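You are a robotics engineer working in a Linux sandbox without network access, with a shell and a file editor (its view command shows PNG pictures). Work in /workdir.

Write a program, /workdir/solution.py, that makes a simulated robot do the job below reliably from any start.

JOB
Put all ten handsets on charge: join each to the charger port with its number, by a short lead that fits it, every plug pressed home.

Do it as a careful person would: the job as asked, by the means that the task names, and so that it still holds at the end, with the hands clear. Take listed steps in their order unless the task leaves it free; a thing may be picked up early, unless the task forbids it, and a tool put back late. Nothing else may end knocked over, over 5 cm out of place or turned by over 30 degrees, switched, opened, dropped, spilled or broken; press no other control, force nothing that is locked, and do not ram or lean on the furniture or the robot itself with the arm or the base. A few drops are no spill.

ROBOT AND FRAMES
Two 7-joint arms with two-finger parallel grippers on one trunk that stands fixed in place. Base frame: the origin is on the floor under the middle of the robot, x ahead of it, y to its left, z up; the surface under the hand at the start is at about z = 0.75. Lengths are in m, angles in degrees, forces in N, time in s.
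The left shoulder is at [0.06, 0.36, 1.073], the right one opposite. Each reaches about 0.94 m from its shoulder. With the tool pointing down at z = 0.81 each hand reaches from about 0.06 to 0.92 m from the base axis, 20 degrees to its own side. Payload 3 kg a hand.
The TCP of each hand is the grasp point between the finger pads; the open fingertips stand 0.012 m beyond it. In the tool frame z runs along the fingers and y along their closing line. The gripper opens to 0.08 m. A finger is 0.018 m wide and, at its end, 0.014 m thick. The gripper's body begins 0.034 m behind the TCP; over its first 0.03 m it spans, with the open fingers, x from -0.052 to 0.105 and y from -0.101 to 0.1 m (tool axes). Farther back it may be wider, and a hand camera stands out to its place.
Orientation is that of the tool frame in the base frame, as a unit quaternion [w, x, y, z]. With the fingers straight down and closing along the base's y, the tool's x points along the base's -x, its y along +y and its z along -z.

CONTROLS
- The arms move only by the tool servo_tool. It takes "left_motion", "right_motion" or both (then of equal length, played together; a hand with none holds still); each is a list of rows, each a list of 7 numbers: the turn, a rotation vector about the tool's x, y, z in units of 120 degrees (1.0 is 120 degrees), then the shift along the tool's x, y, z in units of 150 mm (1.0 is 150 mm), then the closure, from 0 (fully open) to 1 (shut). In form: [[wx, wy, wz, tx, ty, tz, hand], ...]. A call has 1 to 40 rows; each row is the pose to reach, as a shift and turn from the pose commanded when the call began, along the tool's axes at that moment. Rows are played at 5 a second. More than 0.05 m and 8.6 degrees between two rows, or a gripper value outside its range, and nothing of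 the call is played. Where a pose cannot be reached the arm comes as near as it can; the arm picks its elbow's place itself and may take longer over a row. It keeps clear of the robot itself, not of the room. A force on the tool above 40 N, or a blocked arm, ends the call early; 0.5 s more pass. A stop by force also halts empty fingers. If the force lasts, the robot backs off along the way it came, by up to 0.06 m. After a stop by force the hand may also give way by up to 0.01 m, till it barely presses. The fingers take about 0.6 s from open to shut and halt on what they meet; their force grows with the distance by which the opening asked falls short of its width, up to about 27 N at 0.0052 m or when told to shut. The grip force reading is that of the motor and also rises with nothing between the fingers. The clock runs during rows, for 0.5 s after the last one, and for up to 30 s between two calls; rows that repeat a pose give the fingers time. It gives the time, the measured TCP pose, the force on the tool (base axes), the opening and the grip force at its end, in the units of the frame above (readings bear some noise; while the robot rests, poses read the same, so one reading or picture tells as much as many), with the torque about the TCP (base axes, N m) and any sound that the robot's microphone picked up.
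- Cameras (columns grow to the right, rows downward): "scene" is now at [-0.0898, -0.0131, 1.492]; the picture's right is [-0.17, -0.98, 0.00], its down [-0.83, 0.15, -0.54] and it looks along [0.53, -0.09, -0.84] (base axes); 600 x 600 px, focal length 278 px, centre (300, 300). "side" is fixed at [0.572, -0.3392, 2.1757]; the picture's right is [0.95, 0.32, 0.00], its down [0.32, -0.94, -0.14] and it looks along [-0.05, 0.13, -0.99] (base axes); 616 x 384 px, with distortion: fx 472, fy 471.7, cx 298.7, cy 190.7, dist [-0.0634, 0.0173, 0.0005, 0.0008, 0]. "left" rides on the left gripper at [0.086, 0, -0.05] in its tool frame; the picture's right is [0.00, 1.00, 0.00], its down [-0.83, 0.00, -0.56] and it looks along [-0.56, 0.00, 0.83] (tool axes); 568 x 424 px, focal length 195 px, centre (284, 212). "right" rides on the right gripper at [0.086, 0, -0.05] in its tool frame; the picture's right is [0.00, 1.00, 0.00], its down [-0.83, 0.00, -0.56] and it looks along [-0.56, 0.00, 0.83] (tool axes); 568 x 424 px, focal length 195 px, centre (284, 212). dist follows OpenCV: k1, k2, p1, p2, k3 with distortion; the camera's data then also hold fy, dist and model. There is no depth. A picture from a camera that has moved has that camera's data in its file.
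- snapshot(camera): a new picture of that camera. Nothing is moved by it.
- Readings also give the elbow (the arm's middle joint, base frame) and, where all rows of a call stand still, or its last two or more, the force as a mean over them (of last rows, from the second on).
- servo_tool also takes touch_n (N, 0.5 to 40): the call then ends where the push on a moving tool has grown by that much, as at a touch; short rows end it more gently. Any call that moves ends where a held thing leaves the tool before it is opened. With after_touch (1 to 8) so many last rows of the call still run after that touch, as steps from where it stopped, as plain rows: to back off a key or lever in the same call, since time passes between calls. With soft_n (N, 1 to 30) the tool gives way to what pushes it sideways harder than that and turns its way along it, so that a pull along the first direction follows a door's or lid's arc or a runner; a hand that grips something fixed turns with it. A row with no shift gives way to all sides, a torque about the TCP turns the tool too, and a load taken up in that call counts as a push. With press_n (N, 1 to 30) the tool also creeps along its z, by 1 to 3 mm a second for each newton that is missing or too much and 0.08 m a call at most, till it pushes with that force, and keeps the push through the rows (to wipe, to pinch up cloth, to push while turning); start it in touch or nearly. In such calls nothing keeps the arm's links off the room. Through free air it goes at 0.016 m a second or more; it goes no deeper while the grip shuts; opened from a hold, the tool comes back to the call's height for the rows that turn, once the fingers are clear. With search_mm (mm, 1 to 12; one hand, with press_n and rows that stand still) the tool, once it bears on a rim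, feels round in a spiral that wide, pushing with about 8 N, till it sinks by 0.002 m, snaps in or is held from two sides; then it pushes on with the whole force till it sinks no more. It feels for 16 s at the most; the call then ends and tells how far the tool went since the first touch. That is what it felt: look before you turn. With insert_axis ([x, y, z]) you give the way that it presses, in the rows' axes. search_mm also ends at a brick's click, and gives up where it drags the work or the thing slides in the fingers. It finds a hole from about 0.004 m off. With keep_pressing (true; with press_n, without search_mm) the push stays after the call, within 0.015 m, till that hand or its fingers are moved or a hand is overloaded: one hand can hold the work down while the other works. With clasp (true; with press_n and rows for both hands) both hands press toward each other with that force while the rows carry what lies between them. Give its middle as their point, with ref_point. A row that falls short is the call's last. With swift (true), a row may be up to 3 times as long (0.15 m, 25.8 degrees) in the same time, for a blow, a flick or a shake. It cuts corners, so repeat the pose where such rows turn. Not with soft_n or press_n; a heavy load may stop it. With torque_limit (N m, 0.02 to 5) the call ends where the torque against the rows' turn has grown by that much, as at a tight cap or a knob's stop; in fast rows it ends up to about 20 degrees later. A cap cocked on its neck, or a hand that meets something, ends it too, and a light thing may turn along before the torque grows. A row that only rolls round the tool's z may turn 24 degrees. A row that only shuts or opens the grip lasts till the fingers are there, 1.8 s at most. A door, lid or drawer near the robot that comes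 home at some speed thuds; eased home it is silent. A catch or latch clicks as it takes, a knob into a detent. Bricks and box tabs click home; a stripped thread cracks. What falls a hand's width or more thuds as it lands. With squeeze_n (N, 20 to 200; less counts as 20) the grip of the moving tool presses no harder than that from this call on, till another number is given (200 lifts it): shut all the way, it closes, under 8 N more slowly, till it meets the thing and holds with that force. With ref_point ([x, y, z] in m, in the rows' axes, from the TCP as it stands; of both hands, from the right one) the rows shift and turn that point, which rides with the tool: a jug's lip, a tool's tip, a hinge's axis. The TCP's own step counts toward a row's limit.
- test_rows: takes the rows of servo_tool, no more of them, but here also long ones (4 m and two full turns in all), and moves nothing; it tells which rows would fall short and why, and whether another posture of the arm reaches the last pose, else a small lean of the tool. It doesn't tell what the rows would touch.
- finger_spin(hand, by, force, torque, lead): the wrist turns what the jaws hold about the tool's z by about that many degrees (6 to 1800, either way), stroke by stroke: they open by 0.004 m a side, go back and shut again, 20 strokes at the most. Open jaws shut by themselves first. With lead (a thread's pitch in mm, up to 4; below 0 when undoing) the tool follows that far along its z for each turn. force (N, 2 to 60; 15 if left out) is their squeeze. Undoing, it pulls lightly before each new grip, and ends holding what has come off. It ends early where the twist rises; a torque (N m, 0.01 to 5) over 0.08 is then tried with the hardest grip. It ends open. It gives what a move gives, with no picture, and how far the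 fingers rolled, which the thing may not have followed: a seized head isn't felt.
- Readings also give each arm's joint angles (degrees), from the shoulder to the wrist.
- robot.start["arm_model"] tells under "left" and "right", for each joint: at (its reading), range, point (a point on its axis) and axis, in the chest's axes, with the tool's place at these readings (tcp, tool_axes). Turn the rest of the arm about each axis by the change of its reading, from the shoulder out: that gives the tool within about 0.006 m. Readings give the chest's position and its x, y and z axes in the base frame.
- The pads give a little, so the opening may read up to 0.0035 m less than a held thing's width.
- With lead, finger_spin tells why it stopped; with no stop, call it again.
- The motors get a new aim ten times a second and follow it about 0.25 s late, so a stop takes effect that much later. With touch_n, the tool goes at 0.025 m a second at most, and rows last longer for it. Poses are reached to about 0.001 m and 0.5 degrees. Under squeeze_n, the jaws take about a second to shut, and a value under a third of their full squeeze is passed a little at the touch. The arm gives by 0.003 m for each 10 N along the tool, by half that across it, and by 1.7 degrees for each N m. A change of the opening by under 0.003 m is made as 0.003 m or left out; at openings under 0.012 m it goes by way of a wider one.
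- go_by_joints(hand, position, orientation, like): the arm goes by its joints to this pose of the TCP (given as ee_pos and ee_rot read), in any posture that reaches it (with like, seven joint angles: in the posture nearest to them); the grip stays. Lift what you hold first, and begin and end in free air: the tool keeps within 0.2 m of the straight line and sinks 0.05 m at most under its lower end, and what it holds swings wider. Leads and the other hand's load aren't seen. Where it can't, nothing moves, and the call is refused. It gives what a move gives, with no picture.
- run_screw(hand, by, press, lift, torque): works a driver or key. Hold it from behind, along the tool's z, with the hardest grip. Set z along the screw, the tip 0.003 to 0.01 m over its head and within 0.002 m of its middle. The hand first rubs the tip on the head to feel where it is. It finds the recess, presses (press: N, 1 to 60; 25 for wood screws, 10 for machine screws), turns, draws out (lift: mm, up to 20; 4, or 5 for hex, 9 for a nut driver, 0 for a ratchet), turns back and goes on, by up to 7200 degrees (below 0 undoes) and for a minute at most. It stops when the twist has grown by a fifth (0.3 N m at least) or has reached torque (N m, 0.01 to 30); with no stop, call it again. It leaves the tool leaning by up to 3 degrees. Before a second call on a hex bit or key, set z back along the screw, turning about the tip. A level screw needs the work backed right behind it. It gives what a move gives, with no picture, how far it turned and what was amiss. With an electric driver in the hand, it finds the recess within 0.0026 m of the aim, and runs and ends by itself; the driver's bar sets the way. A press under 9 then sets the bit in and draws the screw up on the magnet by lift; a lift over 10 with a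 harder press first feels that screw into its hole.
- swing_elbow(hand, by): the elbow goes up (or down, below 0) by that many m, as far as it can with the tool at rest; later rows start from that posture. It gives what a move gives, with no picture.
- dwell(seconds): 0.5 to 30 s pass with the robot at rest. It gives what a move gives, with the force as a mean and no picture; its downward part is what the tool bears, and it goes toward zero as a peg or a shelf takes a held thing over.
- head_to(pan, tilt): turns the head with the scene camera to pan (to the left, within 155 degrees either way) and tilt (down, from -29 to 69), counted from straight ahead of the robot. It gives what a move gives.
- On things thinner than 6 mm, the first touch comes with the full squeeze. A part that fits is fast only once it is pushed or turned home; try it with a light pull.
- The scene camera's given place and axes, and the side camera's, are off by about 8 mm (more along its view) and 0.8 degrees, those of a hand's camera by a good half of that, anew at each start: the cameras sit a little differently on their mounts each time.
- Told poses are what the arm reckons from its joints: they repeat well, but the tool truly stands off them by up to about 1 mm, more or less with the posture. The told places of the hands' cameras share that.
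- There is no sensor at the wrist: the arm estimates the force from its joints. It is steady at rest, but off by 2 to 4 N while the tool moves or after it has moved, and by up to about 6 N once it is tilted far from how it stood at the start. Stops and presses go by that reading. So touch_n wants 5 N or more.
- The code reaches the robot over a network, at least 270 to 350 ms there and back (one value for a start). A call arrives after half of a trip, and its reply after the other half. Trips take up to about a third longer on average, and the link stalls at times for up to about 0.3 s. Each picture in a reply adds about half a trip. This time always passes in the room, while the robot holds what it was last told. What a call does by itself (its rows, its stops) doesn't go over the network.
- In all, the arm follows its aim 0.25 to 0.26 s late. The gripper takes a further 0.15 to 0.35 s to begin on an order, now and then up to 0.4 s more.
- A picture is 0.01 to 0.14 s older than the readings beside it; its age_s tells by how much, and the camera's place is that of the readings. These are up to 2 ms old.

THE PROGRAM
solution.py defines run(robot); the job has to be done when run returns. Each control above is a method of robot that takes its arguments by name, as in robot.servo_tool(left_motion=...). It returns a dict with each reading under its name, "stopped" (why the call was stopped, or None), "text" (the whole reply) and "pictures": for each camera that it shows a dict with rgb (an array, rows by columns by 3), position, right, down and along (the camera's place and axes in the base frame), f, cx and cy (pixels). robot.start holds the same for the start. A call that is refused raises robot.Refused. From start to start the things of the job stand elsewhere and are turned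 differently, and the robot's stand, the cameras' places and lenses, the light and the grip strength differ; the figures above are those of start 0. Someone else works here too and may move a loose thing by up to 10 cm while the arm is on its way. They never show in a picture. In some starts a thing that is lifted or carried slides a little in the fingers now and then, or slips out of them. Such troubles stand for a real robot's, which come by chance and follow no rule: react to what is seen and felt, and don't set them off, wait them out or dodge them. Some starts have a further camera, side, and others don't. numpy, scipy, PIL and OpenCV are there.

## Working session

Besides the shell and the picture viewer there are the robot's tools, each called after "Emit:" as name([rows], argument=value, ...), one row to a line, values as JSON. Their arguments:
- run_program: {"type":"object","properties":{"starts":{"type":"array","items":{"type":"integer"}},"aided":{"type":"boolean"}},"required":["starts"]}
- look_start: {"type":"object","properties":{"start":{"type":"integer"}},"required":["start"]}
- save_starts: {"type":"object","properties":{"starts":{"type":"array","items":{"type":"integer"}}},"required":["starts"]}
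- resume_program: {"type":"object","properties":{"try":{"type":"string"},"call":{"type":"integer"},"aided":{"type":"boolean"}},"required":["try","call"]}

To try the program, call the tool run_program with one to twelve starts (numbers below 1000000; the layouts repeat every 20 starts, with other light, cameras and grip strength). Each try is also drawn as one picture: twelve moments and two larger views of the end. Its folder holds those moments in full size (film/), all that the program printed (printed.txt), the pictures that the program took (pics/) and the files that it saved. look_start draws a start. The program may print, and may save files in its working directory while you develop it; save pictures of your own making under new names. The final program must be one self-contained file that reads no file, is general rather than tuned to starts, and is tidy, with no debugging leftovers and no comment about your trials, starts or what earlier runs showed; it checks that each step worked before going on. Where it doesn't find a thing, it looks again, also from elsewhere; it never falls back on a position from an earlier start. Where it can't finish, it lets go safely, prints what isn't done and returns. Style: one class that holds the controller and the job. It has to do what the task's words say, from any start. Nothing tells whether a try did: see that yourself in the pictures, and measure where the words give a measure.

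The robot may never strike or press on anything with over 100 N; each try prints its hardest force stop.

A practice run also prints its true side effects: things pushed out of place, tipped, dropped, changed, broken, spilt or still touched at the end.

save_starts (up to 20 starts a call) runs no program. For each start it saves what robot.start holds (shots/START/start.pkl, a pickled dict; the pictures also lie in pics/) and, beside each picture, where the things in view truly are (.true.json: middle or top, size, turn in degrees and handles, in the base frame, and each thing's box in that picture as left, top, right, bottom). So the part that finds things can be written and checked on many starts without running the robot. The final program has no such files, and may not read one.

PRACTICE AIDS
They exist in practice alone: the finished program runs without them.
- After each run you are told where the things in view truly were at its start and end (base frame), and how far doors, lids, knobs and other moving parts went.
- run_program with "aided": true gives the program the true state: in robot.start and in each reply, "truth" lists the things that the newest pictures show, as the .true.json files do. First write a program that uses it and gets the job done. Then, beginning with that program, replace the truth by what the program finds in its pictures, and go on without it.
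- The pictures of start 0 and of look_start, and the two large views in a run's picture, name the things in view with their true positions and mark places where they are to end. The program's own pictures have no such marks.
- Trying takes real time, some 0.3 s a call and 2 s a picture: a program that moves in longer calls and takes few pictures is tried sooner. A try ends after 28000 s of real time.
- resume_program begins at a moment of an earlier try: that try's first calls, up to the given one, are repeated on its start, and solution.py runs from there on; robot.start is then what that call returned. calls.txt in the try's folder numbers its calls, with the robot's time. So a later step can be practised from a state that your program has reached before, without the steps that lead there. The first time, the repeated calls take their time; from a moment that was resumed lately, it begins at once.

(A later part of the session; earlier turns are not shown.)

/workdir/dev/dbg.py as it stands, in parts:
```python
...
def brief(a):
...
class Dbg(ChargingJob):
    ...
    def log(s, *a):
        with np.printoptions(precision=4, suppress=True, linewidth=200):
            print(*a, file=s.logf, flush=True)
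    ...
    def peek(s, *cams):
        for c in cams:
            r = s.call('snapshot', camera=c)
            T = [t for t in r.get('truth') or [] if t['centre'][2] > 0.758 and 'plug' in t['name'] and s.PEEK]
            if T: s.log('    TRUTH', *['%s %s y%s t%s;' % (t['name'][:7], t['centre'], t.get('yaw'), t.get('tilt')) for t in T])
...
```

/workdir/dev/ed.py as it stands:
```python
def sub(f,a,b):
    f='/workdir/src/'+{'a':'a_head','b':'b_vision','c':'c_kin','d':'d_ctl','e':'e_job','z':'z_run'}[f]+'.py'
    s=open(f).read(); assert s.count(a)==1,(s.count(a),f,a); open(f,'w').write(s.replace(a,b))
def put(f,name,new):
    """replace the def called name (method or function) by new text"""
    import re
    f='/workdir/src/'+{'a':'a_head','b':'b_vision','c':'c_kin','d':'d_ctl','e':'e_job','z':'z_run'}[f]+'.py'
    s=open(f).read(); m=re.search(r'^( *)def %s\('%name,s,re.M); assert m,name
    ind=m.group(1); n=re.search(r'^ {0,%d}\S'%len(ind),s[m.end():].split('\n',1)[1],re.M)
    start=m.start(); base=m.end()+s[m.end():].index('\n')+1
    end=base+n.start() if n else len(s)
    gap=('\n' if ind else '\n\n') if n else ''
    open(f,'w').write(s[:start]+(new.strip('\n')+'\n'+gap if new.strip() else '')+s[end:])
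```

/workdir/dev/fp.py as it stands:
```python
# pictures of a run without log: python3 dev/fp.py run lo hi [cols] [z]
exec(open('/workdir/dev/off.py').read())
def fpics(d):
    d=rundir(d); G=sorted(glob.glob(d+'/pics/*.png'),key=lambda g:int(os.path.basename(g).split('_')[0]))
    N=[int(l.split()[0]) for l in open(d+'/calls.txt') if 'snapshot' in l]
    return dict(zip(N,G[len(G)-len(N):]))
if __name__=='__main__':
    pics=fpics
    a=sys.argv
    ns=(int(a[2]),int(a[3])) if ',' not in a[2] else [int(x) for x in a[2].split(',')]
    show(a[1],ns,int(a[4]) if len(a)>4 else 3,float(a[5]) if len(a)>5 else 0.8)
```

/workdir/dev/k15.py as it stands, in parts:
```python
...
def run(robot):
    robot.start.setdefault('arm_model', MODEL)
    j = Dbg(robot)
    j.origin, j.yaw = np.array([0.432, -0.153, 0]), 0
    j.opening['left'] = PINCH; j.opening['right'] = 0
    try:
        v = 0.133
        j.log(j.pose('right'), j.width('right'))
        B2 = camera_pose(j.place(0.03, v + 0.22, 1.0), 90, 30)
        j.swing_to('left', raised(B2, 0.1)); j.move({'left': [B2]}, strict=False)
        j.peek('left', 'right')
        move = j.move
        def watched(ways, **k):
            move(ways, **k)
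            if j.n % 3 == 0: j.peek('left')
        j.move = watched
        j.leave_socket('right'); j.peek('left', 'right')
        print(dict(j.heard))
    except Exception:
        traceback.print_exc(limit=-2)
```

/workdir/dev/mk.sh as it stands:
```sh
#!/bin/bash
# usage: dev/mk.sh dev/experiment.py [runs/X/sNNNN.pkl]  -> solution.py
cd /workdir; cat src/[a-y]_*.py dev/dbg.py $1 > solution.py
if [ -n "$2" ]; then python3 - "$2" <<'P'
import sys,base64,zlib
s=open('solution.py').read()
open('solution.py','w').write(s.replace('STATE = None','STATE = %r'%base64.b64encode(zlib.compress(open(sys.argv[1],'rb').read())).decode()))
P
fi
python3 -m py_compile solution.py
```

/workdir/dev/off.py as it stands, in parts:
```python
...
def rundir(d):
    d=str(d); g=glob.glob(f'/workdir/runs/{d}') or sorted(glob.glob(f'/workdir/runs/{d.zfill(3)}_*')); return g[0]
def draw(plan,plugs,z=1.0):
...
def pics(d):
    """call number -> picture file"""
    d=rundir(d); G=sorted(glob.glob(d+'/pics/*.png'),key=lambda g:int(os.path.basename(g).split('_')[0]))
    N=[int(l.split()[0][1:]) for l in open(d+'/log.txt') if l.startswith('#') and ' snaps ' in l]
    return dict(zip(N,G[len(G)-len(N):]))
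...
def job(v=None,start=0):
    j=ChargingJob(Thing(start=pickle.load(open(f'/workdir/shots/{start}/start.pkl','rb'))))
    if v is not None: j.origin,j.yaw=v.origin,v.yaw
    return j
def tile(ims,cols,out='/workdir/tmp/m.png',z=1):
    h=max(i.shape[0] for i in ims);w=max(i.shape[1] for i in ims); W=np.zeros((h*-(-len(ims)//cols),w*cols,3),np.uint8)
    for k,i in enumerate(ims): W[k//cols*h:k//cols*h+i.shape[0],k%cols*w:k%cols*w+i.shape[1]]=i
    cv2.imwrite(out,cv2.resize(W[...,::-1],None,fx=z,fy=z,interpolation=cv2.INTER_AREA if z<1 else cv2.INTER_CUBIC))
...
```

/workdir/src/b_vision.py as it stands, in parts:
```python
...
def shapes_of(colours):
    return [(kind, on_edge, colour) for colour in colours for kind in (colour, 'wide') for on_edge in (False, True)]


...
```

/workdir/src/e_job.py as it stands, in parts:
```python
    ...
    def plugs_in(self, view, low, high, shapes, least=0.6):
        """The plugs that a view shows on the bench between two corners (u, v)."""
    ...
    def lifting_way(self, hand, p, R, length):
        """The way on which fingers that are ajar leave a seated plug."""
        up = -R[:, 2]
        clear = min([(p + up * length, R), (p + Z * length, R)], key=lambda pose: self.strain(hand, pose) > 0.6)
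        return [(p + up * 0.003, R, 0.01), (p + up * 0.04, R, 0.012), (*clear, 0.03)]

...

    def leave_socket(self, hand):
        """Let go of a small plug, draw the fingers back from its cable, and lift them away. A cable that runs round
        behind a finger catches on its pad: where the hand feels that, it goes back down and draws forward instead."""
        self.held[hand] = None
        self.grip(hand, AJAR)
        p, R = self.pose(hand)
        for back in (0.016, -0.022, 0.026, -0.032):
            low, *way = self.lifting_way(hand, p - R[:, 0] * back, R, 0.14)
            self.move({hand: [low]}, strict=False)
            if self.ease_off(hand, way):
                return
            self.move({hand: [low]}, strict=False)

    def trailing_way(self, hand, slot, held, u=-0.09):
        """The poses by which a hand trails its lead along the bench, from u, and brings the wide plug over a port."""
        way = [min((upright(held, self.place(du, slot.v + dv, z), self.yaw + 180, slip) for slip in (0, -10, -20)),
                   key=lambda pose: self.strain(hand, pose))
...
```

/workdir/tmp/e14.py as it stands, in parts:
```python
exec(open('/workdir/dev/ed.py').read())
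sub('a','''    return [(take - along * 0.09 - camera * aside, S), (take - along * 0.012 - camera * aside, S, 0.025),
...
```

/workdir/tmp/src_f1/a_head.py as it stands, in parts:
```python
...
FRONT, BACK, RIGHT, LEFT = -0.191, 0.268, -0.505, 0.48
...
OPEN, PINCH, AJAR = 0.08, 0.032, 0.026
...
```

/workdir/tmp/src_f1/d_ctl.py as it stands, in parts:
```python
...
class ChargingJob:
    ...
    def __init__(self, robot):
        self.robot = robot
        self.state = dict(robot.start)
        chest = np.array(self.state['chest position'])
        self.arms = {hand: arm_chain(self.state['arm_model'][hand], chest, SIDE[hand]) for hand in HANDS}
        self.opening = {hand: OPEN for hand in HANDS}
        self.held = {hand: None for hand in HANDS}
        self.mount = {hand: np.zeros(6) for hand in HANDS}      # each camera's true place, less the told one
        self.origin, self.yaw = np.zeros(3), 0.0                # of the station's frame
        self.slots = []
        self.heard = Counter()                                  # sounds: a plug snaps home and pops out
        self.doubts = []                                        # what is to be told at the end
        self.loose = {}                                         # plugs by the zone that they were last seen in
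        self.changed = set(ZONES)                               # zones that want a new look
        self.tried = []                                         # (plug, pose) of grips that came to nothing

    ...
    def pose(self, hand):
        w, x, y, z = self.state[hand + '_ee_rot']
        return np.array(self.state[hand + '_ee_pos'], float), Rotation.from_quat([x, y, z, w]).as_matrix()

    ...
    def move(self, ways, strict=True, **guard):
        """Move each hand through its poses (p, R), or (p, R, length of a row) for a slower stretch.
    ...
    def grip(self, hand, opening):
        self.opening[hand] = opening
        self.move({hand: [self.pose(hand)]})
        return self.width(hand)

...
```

View /workdir/tmp/m.png

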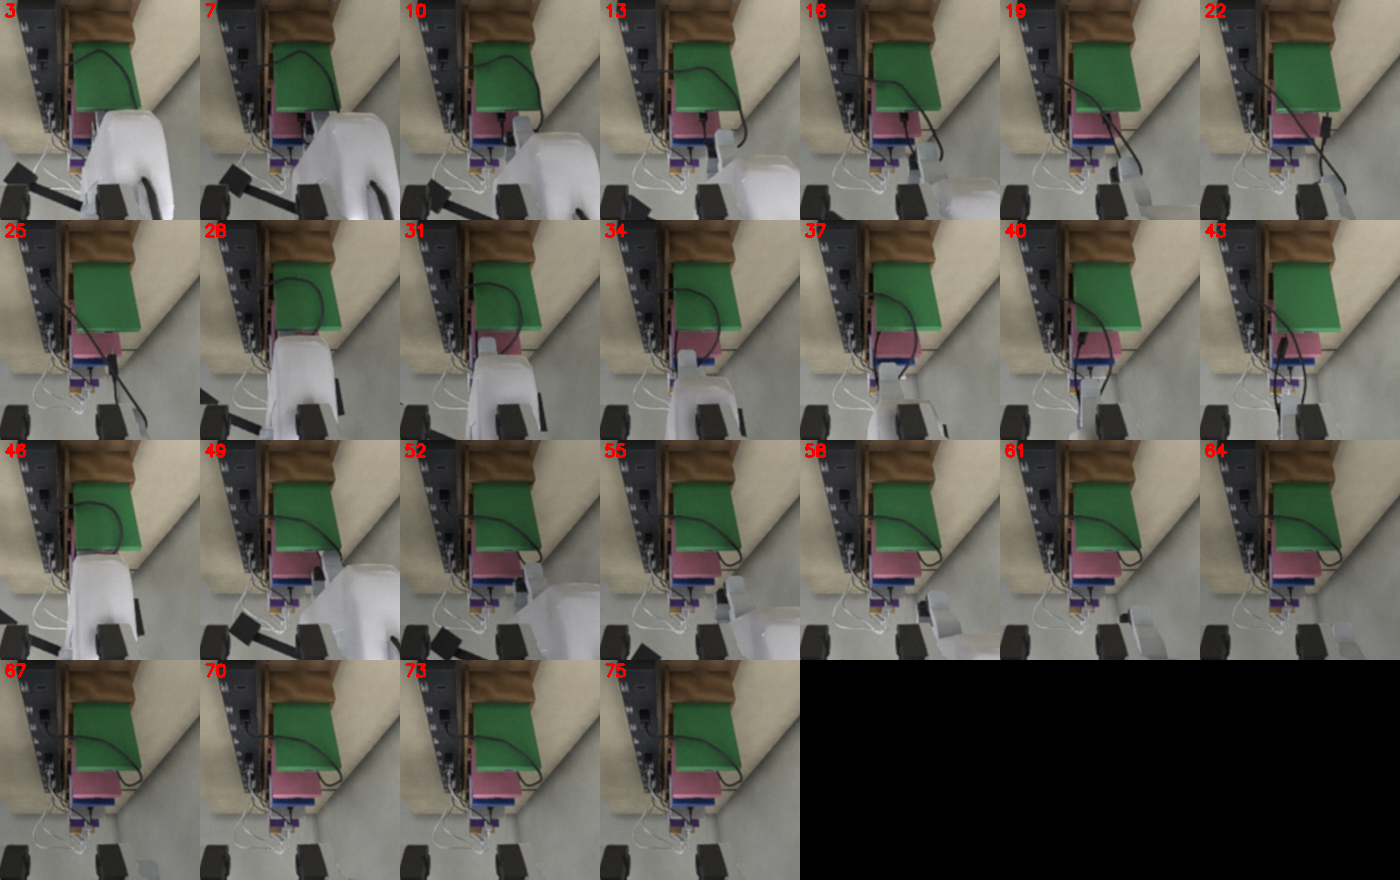

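```bash
cd /workdir; cat > dev/sock.py <<'P'
exec(open('/workdir/dev/off.py').read())
import re
def socket_peeks(pattern):
    out=[]
    for d in sorted(glob.glob('/workdir/runs/'+pattern)):
        if not os.path.exists(d+'/log.txt'): continue
        L=open(d+'/log.txt').read().split('\n'); P=pics(os.path.basename(d)); slot=None
        for i,l in enumerate(L):
            m=re.match(r'> plug_in_small \[<slot (\d+)',l)
            if m: slot=int(m[1])
            m=re.match(r'>+ press_home \[right \[\s*\S+\s+\S+\s+(\S+?)\s*\]',l)
            if m and float(m[1])>0.85:
                n=int(L[i+1].split()[0][1:])
                if n in P: out.append((os.path.basename(d),slot,n,P[n],'black' if float(m[1])<0.89 else 'white'))
    return out
if __name__=='__main__':
    S=[s for p in sys.argv[2:] for s in socket_peeks(p) if s[4]==sys.argv[1]]
    print(len(S)); ims=[]
    for d,slot,n,f,c in S[:64]:
        im=cv2.imread(f)[...,::-1][200:400,174:394].copy(); cv2.putText(im,'%s:%d'%(d.split('start')[1],slot),(4,16),0,0.55,(255,0,0),2); ims.append(im)
    tile(ims,8,z=0.85)
P
python3 dev/sock.py black '053*' '048*'
```

```text
38
```

View /workdir/tmp/m.png

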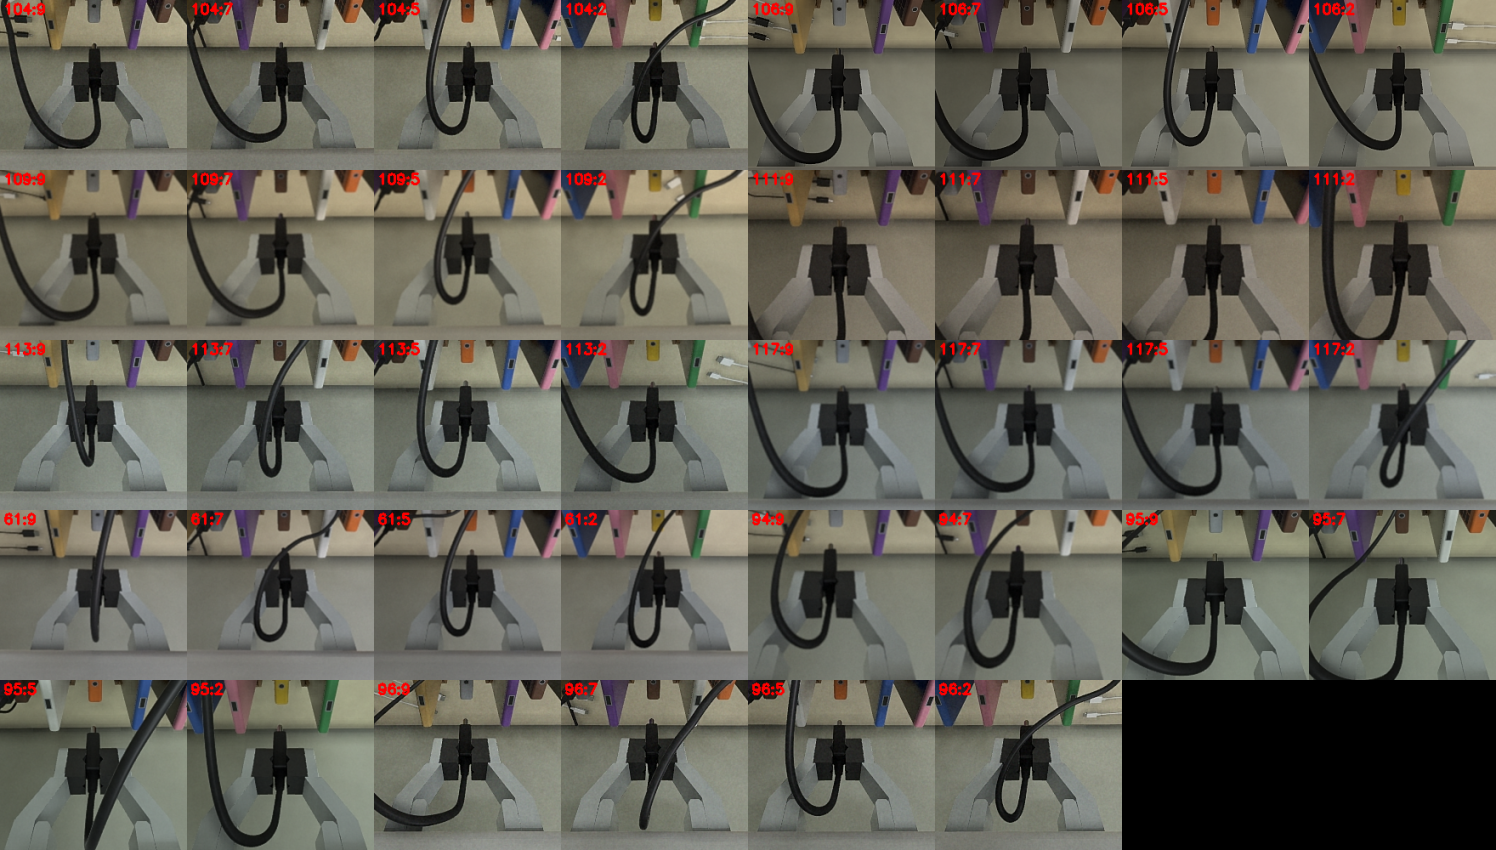

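```bash
cd /workdir; python3 - <<'P'
exec(open('/workdir/dev/ed.py').read())
put('e','leave_socket','''    def leave_socket(self, hand):
        """Let go of a small plug, draw the fingers back from its cable, and lift them away. A cable that runs round
        behind a finger would catch on its pad and pull the plug out: part way up, the fingers feel for one between
        them, and if it is there they go back down and draw the other way."""
        self.held[hand] = None
        self.grip(hand, AJAR)
        (p, R), way = self.pose(hand), []
        for back in (0.016, -0.022, 0.028):
            low, middle, top = self.lifting_way(hand, p - R[:, 0] * back, R, 0.14)
            self.move({hand: way + [low, middle]}, strict=False)
            caught, way = self.grip(hand, 0) > 0.0004, [low]
            self.grip(hand, AJAR)
            if not caught:
                break
        self.move({hand: [top]}, strict=False)
''')
s=open('/workdir/dev/k15.py').read().replace("if j.n % 3 == 0: j.peek('left')","j.peek('left', 'right')")
open('/workdir/dev/k15.py','w').write(s)
P
dev/mk.sh dev/k15.py
```

```text
(no output)
```

Emit:
resume_program(try="054_start130", call=642, aided=true)

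```text
start 130: the program ran to its end; ended at 1410 s after 30 calls; force stops 0; side effects: none; picture: runs/057_start130/film.png
truly, at the start (base frame, m): short white lead middle [0.629, 0.173, 0.752]; wide white plug middle [0.599, 0.088, 0.754], turned -96.0 degrees; narrow white plug middle [0.64, 0.084, 0.753], turned 87.0 degrees; short black lead middle [0.254, -0.47, 0.752]; wide black plug middle [0.277, -0.382, 0.754], turned 62.0 degrees; round-pin black plug middle [0.316, -0.404, 0.755], turned 61.0 degrees; short white lead middle [0.454, 0.226, 0.752]; wide white plug middle [0.454, 0.137, 0.754], turned -76.0 degrees; narrow white plug middle [0.495, 0.147, 0.753], turned 107.0 degrees; short white lead middle [0.331, 0.201, 0.752]; wide white plug middle [0.293, 0.12, 0.754], turned -101.0 degrees; narrow white plug middle [0.334, 0.112, 0.753], turned 94.0 degrees; short black lead middle [0.62, -0.46, 0.752]; wide black plug middle [0.588, -0.374, 0.754], turned 82.0 degrees; round-pin black plug middle [0.63, -0.372, 0.754], turned -91.0 degrees; short white lead middle [0.589, -0.532, 0.752]
truly, at the end (base frame, m): short white lead middle [0.629, 0.173, 0.752]; wide white plug middle [0.599, 0.088, 0.754], turned -96.0 degrees; narrow white plug middle [0.64, 0.084, 0.753], turned 87.0 degrees; short black lead middle [0.478, -0.323, 0.87]; wide black plug middle [0.432, -0.287, 0.79], turned -90.0 degrees; round-pin black plug middle [0.508, -0.286, 0.884], turned -90.0 degrees; short white lead middle [0.454, 0.226, 0.752]; wide white plug middle [0.454, 0.137, 0.754], turned -76.0 degrees; narrow white plug middle [0.495, 0.147, 0.753], turned 107.0 degrees; short white lead middle [0.448, -0.292, 0.897];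 wide white plug middle [0.433, -0.324, 0.79], turned -90.0 degrees; narrow white plug middle [0.508, -0.324, 0.914], turned 88.0 degrees; short black lead middle [0.495, 0.011, 0.878]; wide black plug middle [0.432, -0.02, 0.79], turned -90.0 degrees; round-pin black plug middle [0.508, -0.02, 0.884], turned -90.0 degrees; short white lead middle [0.567, -0.534, 0.752]
{}
```

```bash
cd /workdir; cat > dev/lr.py <<'P'
exec(open('/workdir/dev/off.py').read())
P=pics(sys.argv[1]); ims=[]
for n in P:
    im=cv2.imread(P[n])[...,::-1]
    im=(im[90:310,220:420] if 'left' in P[n] else im[170:390,194:394]).copy(); cv2.putText(im,str(n),(4,16),0,0.55,(255,0,0),2); ims.append(im)
tile(ims,6,z=1.2)
P
grep -v snaps runs/057_start130/log.txt | sed 's/ q=\[[^]]*\]//; s/servo //; s/ r=[0-9]*//; s/ t=[0-9.]*//' | cut -c1-110; python3 dev/lr.py 057_start130
```

```text
(array([ 0.5079, -0.0199,  0.8981]), array([[-1.   , -0.002, -0.008],
       [-0.002,  1.   , -0.   ],
       [ 0.008,  0.   , -1.   ]])) 0.007
#1 go_by hand=left | p=[0.4618, 0.1008, 1.0997] w=0.0322 F=[0.2, -0.9, 1.1] 
#2 left_=3 | p=[0.4618, 0.1005, 0.9995] w=0.0322 F=[0.9, -1.7, 2.5] 
#5 right=1 | p=[0.508, -0.0201, 0.8982] w=0.0263 F=[0.4, 0.3, -0.6] 
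#8 right=6 | p=[0.5244, -0.0203, 0.9374] w=0.0263 F=[-1.0, -0.1, -3.4] 
#11 right=1 | p=[0.5246, -0.0202, 0.9374] w=0.0019 F=[-0.8, 0.2, -2.6] 
#14 right=1 | p=[0.5245, -0.0202, 0.9373] w=0.0259 F=[-0.8, 0.1, -2.8] 
#17 right=12 | p=[0.4861, -0.0201, 0.9388] w=0.0259 F=[1.2, -0.7, -2.9] 
#20 right=1 | p=[0.4861, -0.0201, 0.9385] w=0.0000 F=[1.3, -0.8, -3.0] 
#23 right=1 | p=[0.4861, -0.0201, 0.9385] w=0.0259 F=[1.3, -0.7, -3.0] 
#26 right=4 | p=[0.4875, -0.0198, 1.0382] w=0.0259 F=[0.9, 0.4, -1.8] 
```

View /workdir/tmp/m.png

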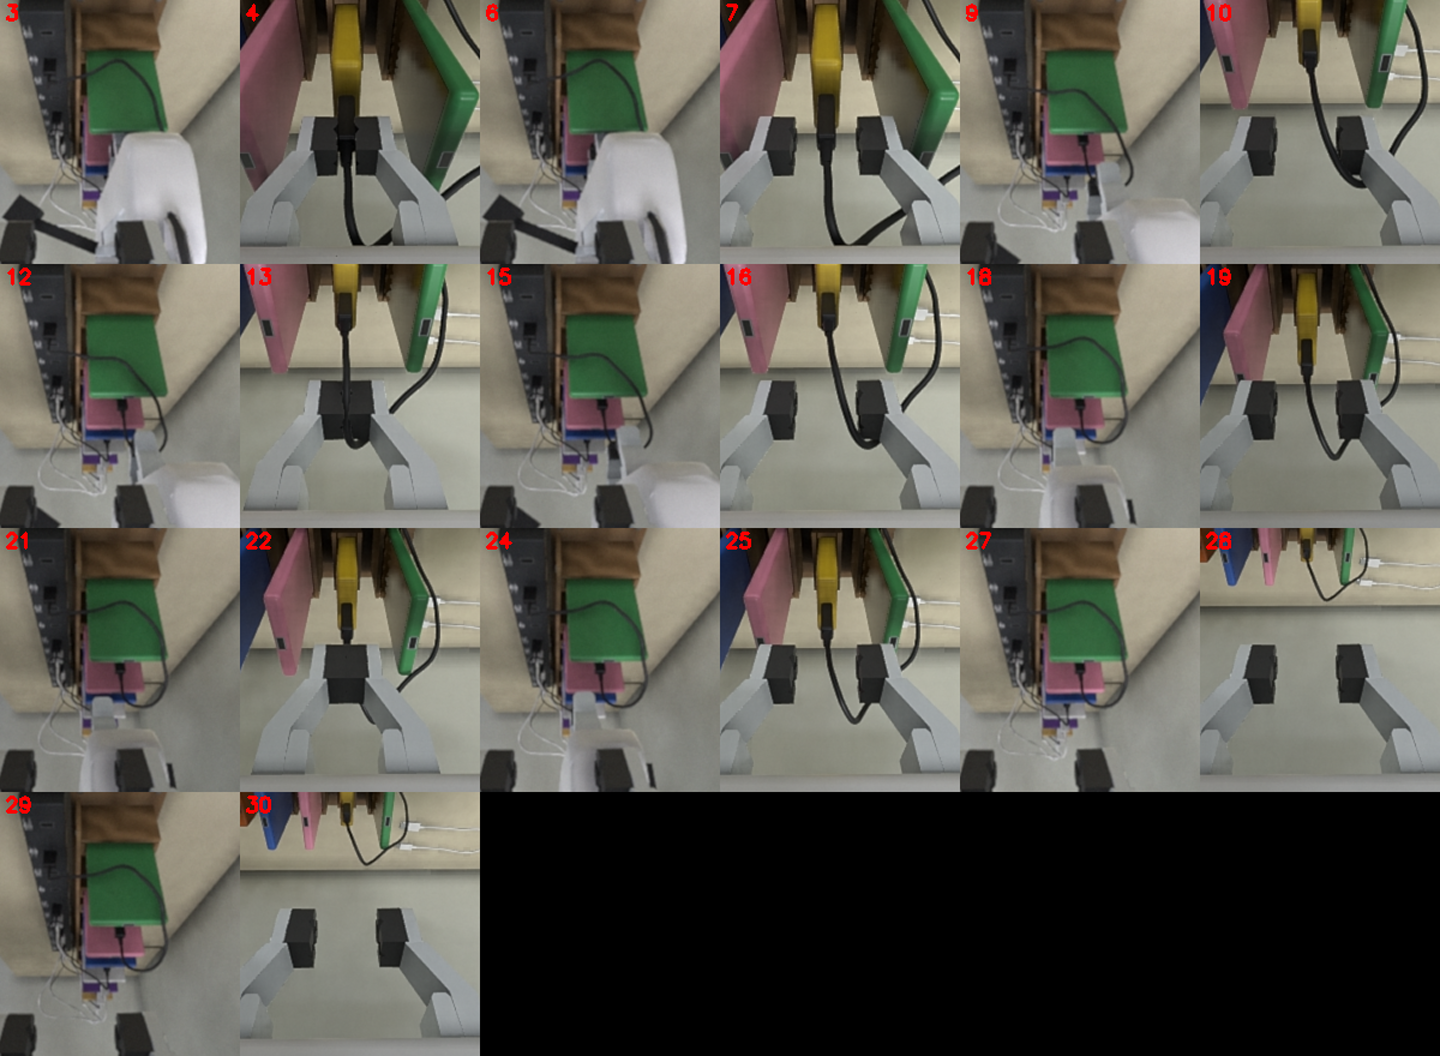

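```bash
cd /workdir; python3 dev/fp.py 054_start121 815 940 5 0.52
```

```text
(no output)
```

View /workdir/tmp/m.png

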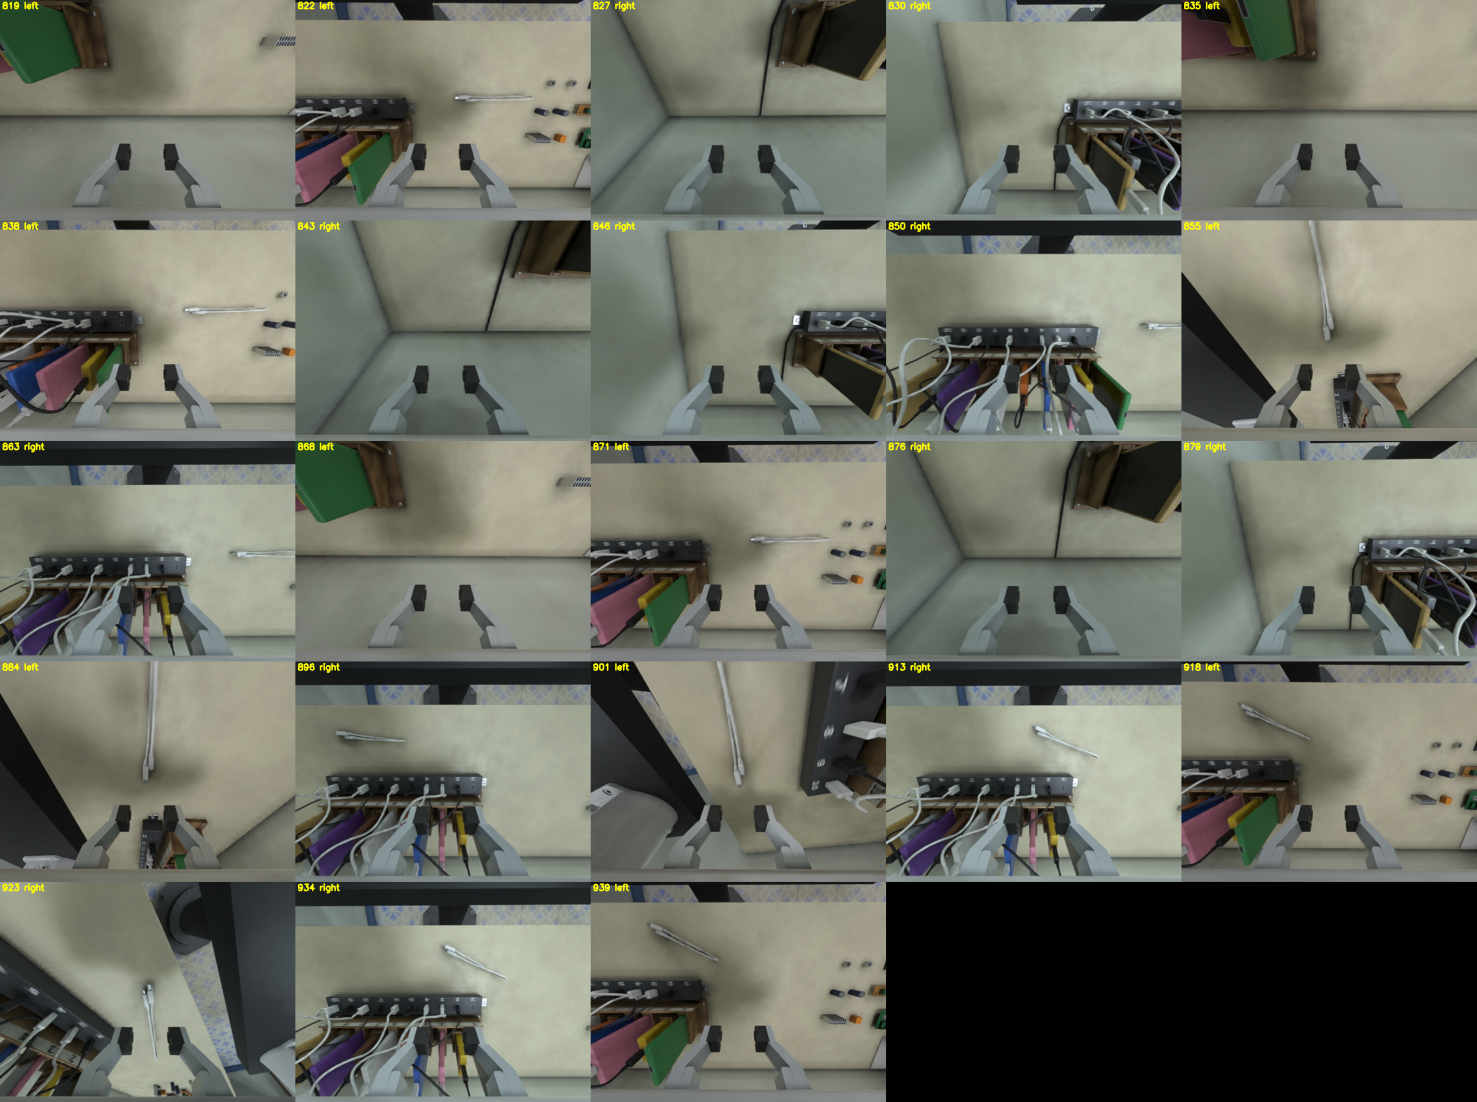

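```bash
cd /workdir; python3 - <<'P'
exec(open('/workdir/dev/fp.py').read().split("if __name__")[0])
P=fpics('054_start121')
print([(n,P[n].split('_')[-1][0]) for n in P if n<1250])
P
python3 dev/fp.py 054_start121 940 1125 6 0.44
```

```text
[(2, 'l'), (3, 'r'), (5, 'r'), (9, 'r'), (11, 'r'), (13, 'r'), (15, 'r'), (20, 'l'), (22, 'l'), (24, 'l'), (26, 'l'), (29, 'l'), (32, 'l'), (37, 'r'), (40, 'r'), (44, 'r'), (49, 'l'), (62, 'r'), (66, 'r'), (89, 'l'), (93, 'l'), (119, 'r'), (124, 'l'), (129, 'r'), (165, 'l'), (169, 'l'), (192, 'r'), (197, 'l'), (202, 'r'), (206, 'r'), (218, 'r'), (222, 'r'), (259, 'l'), (263, 'l'), (285, 'r'), (290, 'l'), (295, 'r'), (330, 'l'), (334, 'l'), (357, 'r'), (362, 'l'), (367, 'r'), (370, 'r'), (374, 'r'), (384, 'l'), (388, 'l'), (400, 'r'), (404, 'r'), (439, 'l'), (443, 'l'), (465, 'r'), (470, 'l'), (482, 'r'), (486, 'r'), (522, 'l'), (526, 'l'), (548, 'r'), (553, 'l'), (556, 'l'), (561, 'r'), (564, 'r'), (572, 'r'), (576, 'r'), (588, 'r'), (592, 'r'), (614, 'l'), (619, 'r'), (631, 'l'), (635, 'l'), (657, 'r'), (661, 'r'), (665, 'r'), (703, 'l'), (707, 'l'), (730, 'l'), (739, 'l'), (743, 'l'), (752, 'l'), (757, 'r'), (792, 'l'), (796, 'l'), (819, 'l'), (822, 'l'), (827, 'r'), (830, 'r'), (835, 'l'), (838, 'l'), (843, 'r'), (846, 'r'), (850, 'r'), (855, 'l'), (863, 'r'), (868, 'l'), (871, 'l'), (876, 'r'), (879, 'r'), (884, 'l'), (896, 'r'), (901, 'l'), (913, 'r'), (918, 'l'), (923, 'r'), (934, 'r'), (939, 'l'), (942, 'l'), (947, 'r'), (950, 'r'), (955, 'l'), (967, 'r'), (972, 'l'), (977, 'r'), (982, 'l'), (985, 'l'), (990, 'r'), (993, 'r'), (997, 'r'), (1002, 'l'), (1012, 'r'), (1016, 'r'), (1021, 'l'), (1024, 'l'), (1029, 'r'), (1034, 'l'), (1037, 'l'), (1042, 'r'), (1045, 'r'), (1049, 'r'), (1054, 'l'), (1057, 'l'), (1062, 'r'), (1065,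 'r'), (1069, 'r'), (1074, 'l'), (1086, 'r'), (1091, 'l'), (1096, 'r'), (1107, 'r'), (1112, 'l'), (1115, 'l'), (1120, 'r'), (1123, 'r'), (1127, 'r'), (1137, 'l'), (1142, 'r'), (1147, 'l'), (1150, 'l'), (1155, 'r'), (1158, 'r'), (1162, 'r'), (1167, 'l'), (1170, 'l'), (1175, 'r'), (1178, 'r'), (1182, 'r'), (1190, 'l'), (1193, 'l'), (1198, 'r'), (1201, 'r'), (1205, 'r'), (1210, 'l'), (1213, 'l'), (1218, 'r'), (1221, 'r'), (1225, 'r'), (1230, 'l'), (1233, 'l'), (1238, 'r'), (1241, 'r'), (1245, 'r')]
```

View /workdir/tmp/m.png

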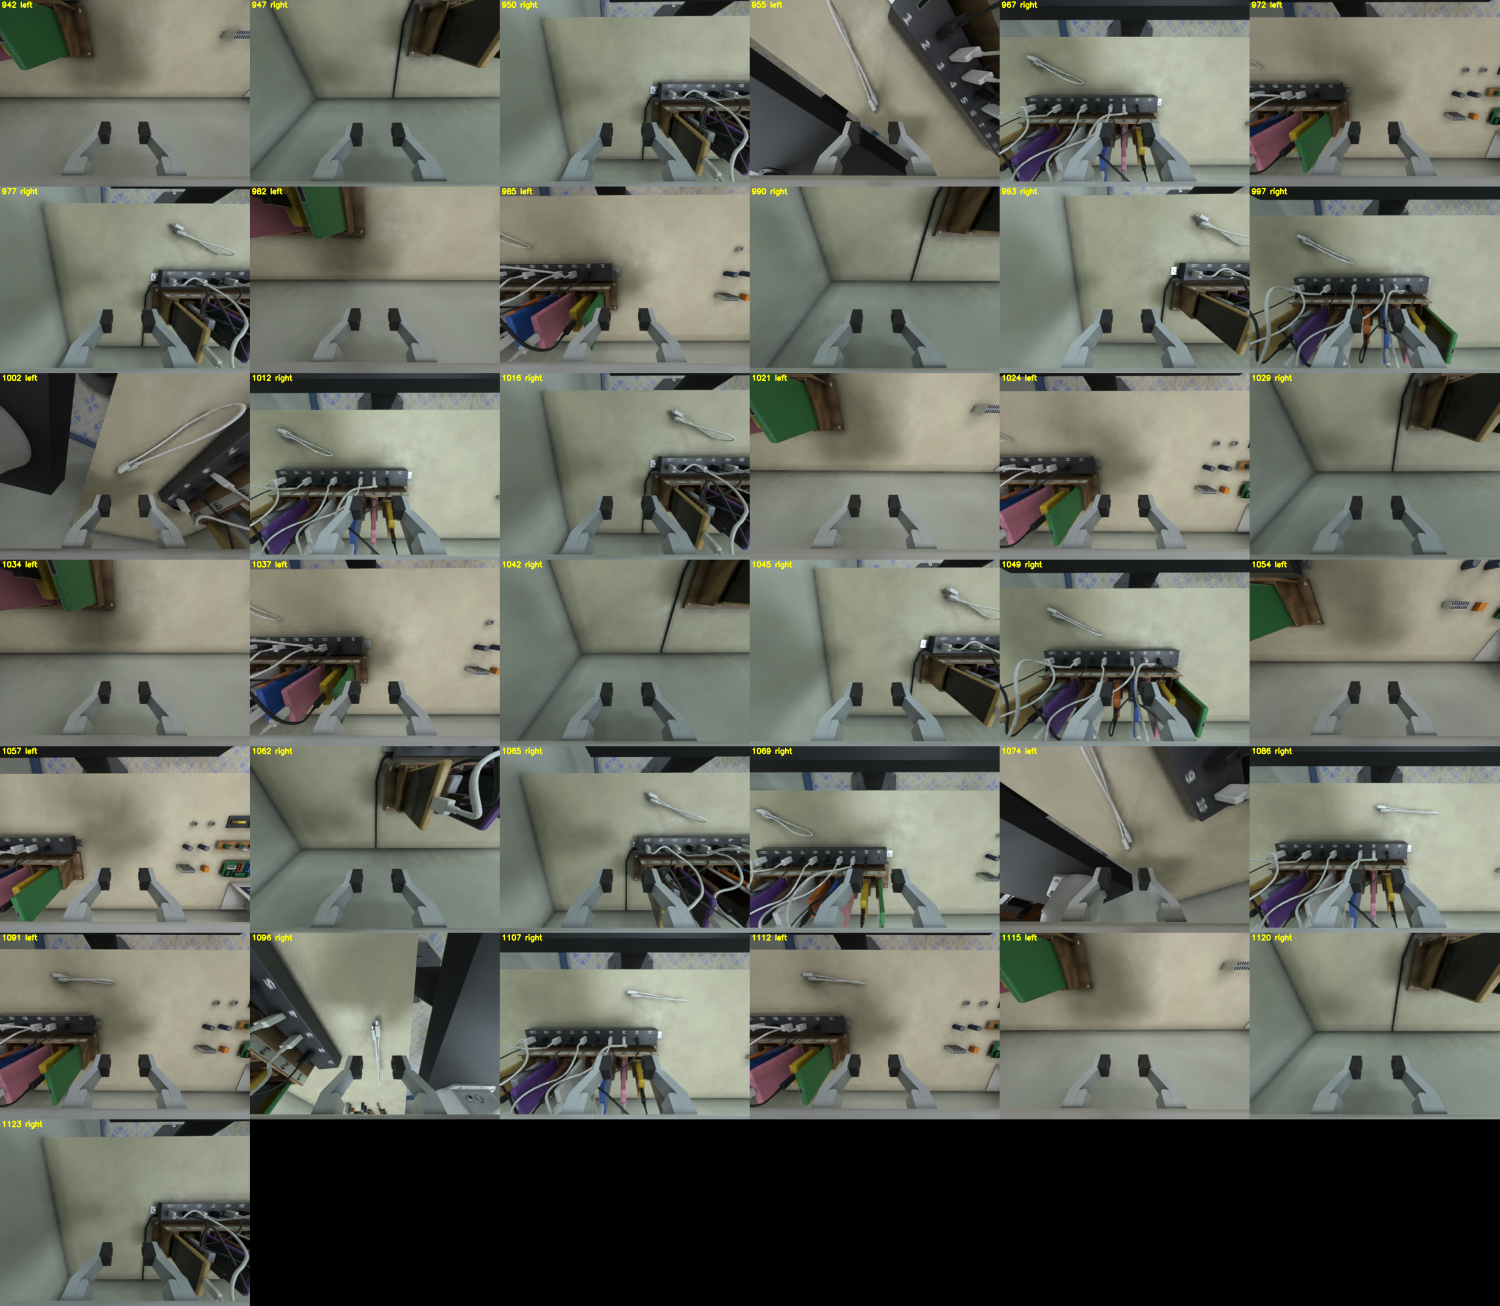

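```bash
cd /workdir; python3 - <<'P'
exec(open('/workdir/dev/fp.py').read().split("if __name__")[0])
P=fpics('054_start121'); ims=[]
for n in (32,556,614,730,739,743,752,1127,1137):
    im=cv2.imread(P[n])[...,::-1][:330].copy(); cv2.putText(im,str(n),(4,16),0,0.55,(255,0,0),2); ims.append(cv2.resize(im,None,fx=.8,fy=.8))
for n,(y,x) in ((855,(120,220)),(884,(120,220)),(1002,(120,220))):
    im=cv2.imread(P[n])[...,::-1][y:y+132,x-30:x+197].copy(); im=cv2.resize(im,None,fx=2,fy=2,interpolation=cv2.INTER_CUBIC); cv2.putText(im,str(n),(4,16),0,0.55,(255,0,0),2); ims.append(im)
tile(ims,3,z=1)
P
sed -n 1126,1143p runs/054_start121/calls.txt | tr '\n' ';'
```

```text
1126 2371.7 s servo_tool;1127 2372.0 s snapshot;1128 2374.3 s servo_tool;1129 2376.4 s servo_tool;1130 2377.8 s servo_tool;1131 2380.2 s servo_tool;1132 2381.4 s servo_tool;1133 2383.6 s servo_tool;1134 2387.5 s go_by_joints;1135 2390.4 s go_by_joints;1136 2391.8 s servo_tool;1137 2392.2 s snapshot;1138 2393.9 s servo_tool;1139 2396.8 s go_by_joints;1140 2400.0 s go_by_joints;1141 2401.5 s servo_tool;1142 2401.9 s snapshot;1143 2403.6 s servo_tool;
```

View /workdir/tmp/m.png

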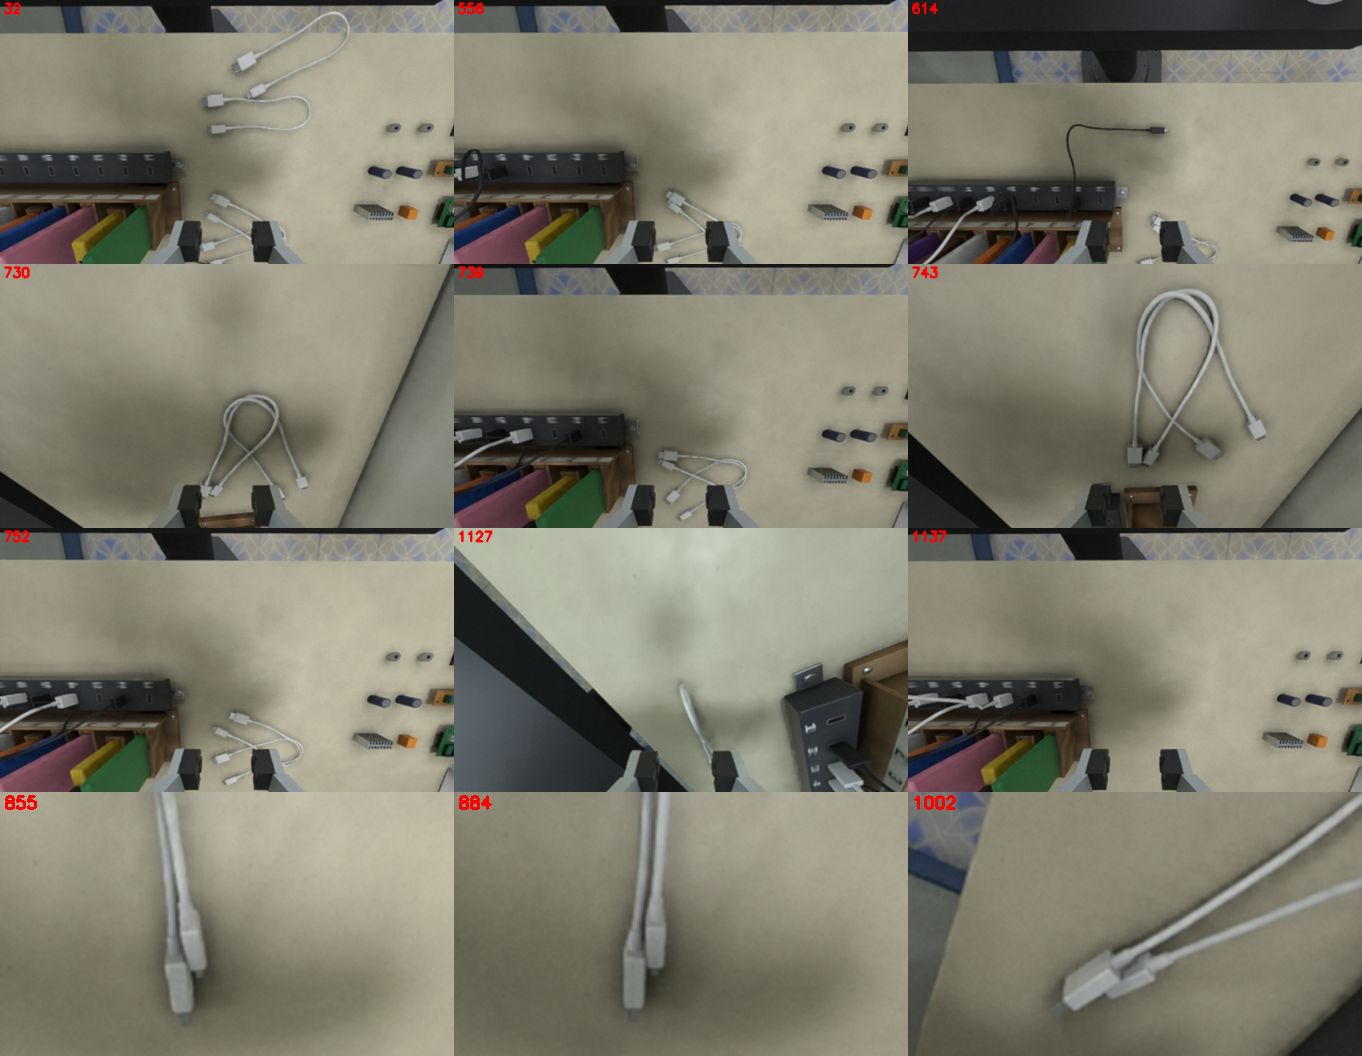

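```bash
cd /workdir; python3 - <<'P'
import re,glob,collections
W=collections.defaultdict(list)
for f in sorted(glob.glob('runs/0[345]*/log.txt')):
    L=open(f).read().split('\n'); kind=None; armed=False
    for i,l in enumerate(L):
        m=re.match(r'>+ (fetch|lay_out) \[.*?<[wb] (\w+)( edge)?',l)
        if m: kind=m[2]+(m[3] or ''); armed=True; continue
        if armed and 'touch=14' in l and l.startswith('#'):
            w=re.search(r' w=(\S+)',L[i+1])
            if w and L[i+1].startswith('#'): W[kind].append(float(w[1])*1000)
            armed=False
        if l.startswith('!!!'): armed=False
for k,v in W.items():
    c=collections.Counter(round(x) for x in v); print(k,len(v),sorted(c.items()))
P
cat > tmp/t121.py <<'P'
exec(open('/workdir/dev/fp.py').read().split("if __name__")[0])
P=fpics('054_start121'); j=job(None,1); j.origin=np.array([0.432,-0.153,0]); ims=[]
for n in (822,838,855,871,884,896,901,913,923,955,1002,1074,1086,1096,1107,1112,1127):
    d=json.load(open(P[n][:-3]+'json')); rgb=cv2.imread(P[n])[...,::-1].copy()
    R=np.column_stack([d['right'],d['down'],d['along']])
    v=Thing(rgb=rgb,f=d['f'],c=np.array([d['cx'],d['cy']])-0.5,p=np.array(d['position']),R=R); v.clear=np.zeros(rgb.shape[:2],np.uint8); v.clear[2:272,2:-2]=1
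    pl=j.plugs_in(v,(FRONT,-0.25),(0.09,LEFT),shapes_of(['white']),0.5)
    print(n,brief(pl))
    if pl:
        im=draw(pl[0].plan,pl,2); c=((pl[0].middle[:2]-pl[0].plan.low)/0.001*2).astype(int)
        im=np.pad(im,((80,80),(320,320),(0,0)))[c[0]:c[0]+160,c[1]+220:c[1]+620].copy(); cv2.putText(im,str(n),(4,16),0,0.55,(255,0,0),2); ims.append(im)
tile(ims,3)
P
python3 tmp/t121.py
```

```text
wide 226 [(0, 1), (1, 9), (2, 34), (3, 2), (4, 3), (10, 1), (15, 160), (16, 1), (25, 1), (26, 3), (32, 1), (33, 7), (34, 1), (37, 1), (38, 1)]
white 23 [(1, 1), (11, 14), (12, 6), (15, 2)]
white edge 15 [(0, 3), (2, 3), (6, 4), (7, 2), (12, 3)]
wide edge 15 [(0, 3), (1, 2), (2, 2), (3, 2), (7, 2), (8, 1), (15, 3)]
black 9 [(10, 5), (12, 4)]
black edge 9 [(7, 9)]
822 [<w wide edge 0.64 (0.4027,0.1744) 274 c25> <w white edge 0.63 (0.4089,0.3155) 89 c25>]
838 [<w wide edge 0.62 (0.4023,0.1763) 273 c24>]
855 [<w white edge 0.71 (0.4039,0.2316) 270 c10> <w white edge 0.65 (0.3988,0.3019) 96 c24> <w white edge 0.65 (0.4029,0.2722) 92 c18> <w wide edge 0.60 (0.4020,0.1726) 272 c22>]
871 [<w white edge 0.62 (0.4089,0.3155) 89 c25> <w wide edge 0.61 (0.4025,0.1742) 272 c25>]
884 [<w wide edge 0.66 (0.4023,0.3004) 95 c17> <w wide edge 0.64 (0.4027,0.1719) 274 c21> <w white edge 0.59 (0.4101,0.1920) 273 c18>]
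896 [<w white edge 0.78 (0.3184,-0.1575) 86 c30> <w wide edge 0.63 (0.3002,-0.3129) 267 c27> <w white edge 0.62 (0.3163,-0.1940) 267 c4> <w white edge 0.62 (0.3107,-0.2935) 265 c24> <w wide edge 0.61 (0.3137,-0.2134) 264 c7>]
901 [<w white edge 0.71 (0.3164,-0.1739) 87 c20> <w white edge 0.69 (0.3133,-0.2181) 263 c5> <w white edge 0.63 (0.3110,-0.2902) 265 c20> <w wide edge 0.63 (0.3005,-0.3092) 265 c23>]
913 [<w white edge 0.65 (0.3433,0.0734) 67 c21> <w wide edge 0.61 (0.3488,0.0901) 70 c23> <w white edge 0.60 (0.3540,0.1075) 70 c28> <w white edge 0.60 (0.3072,-0.0120) 243 c23>]
923 [<w wide edge 0.68 (0.2867,-0.0487) 245 c11> <w white edge 0.62 (0.3206,0.0153) 72 c9> <w wide 0.53 (0.2961,-0.0364) 237 c8>]
955 [<w white edge 0.64 (0.3492,0.0819) 65 c27> <w white edge 0.60 (0.2826,-0.0521) 246 c31> <w white edge 0.60 (0.2963,-0.0430) 245 c28> <w white edge 0.59 (0.3217,0.0199) 245 c15>]
1002 [<w wide 0.52 (0.3001,-0.3128) 227 c56>]
1074 [<w white edge 0.64 (0.3115,-0.2846) 244 c16> <w wide 0.54 (0.3079,-0.2950) 57 c4>]
1086 [<w white edge 0.67 (0.3156,0.1269) 88 c28> <w white edge 0.67 (0.3072,0.0084) 263 c21> <w white edge 0.67 (0.3164,0.1044) 83 c23> <w white edge 0.61 (0.3127,0.0633) 266 c10>]
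1096 [<w wide edge 0.61 (0.2983,-0.0450) 266 c11> <w wide 0.55 (0.3023,-0.0307) 258 c7>]
1107 [<w white edge 0.74 (0.3203,0.1275) 84 c28> <w white edge 0.64 (0.3062,-0.0303) 265 c29> <w white edge 0.62 (0.3114,0.0490) 261 c13> <w white edge 0.59 (0.3165,0.0891) 264 c4> <w wide edge 0.59 (0.2967,-0.0460) 267 c31>]
1112 [<w white edge 0.73 (0.3172,0.1036) 81 c25> <w white edge 0.66 (0.2945,-0.0514) 265 c28> <w white edge 0.66 (0.3069,0.0221) 263 c13> <w white edge 0.62 (0.3165,0.0923) 78 c22> <w white edge 0.61 (0.3047,-0.0349) 263 c24>]
1127 [<w white edge 0.73 (0.3184,0.0899) 79 c12> <w white edge 0.60 (0.3096,0.0178) 267 c11> <w white edge 0.60 (0.3145,0.0739) 81 c9>]
```

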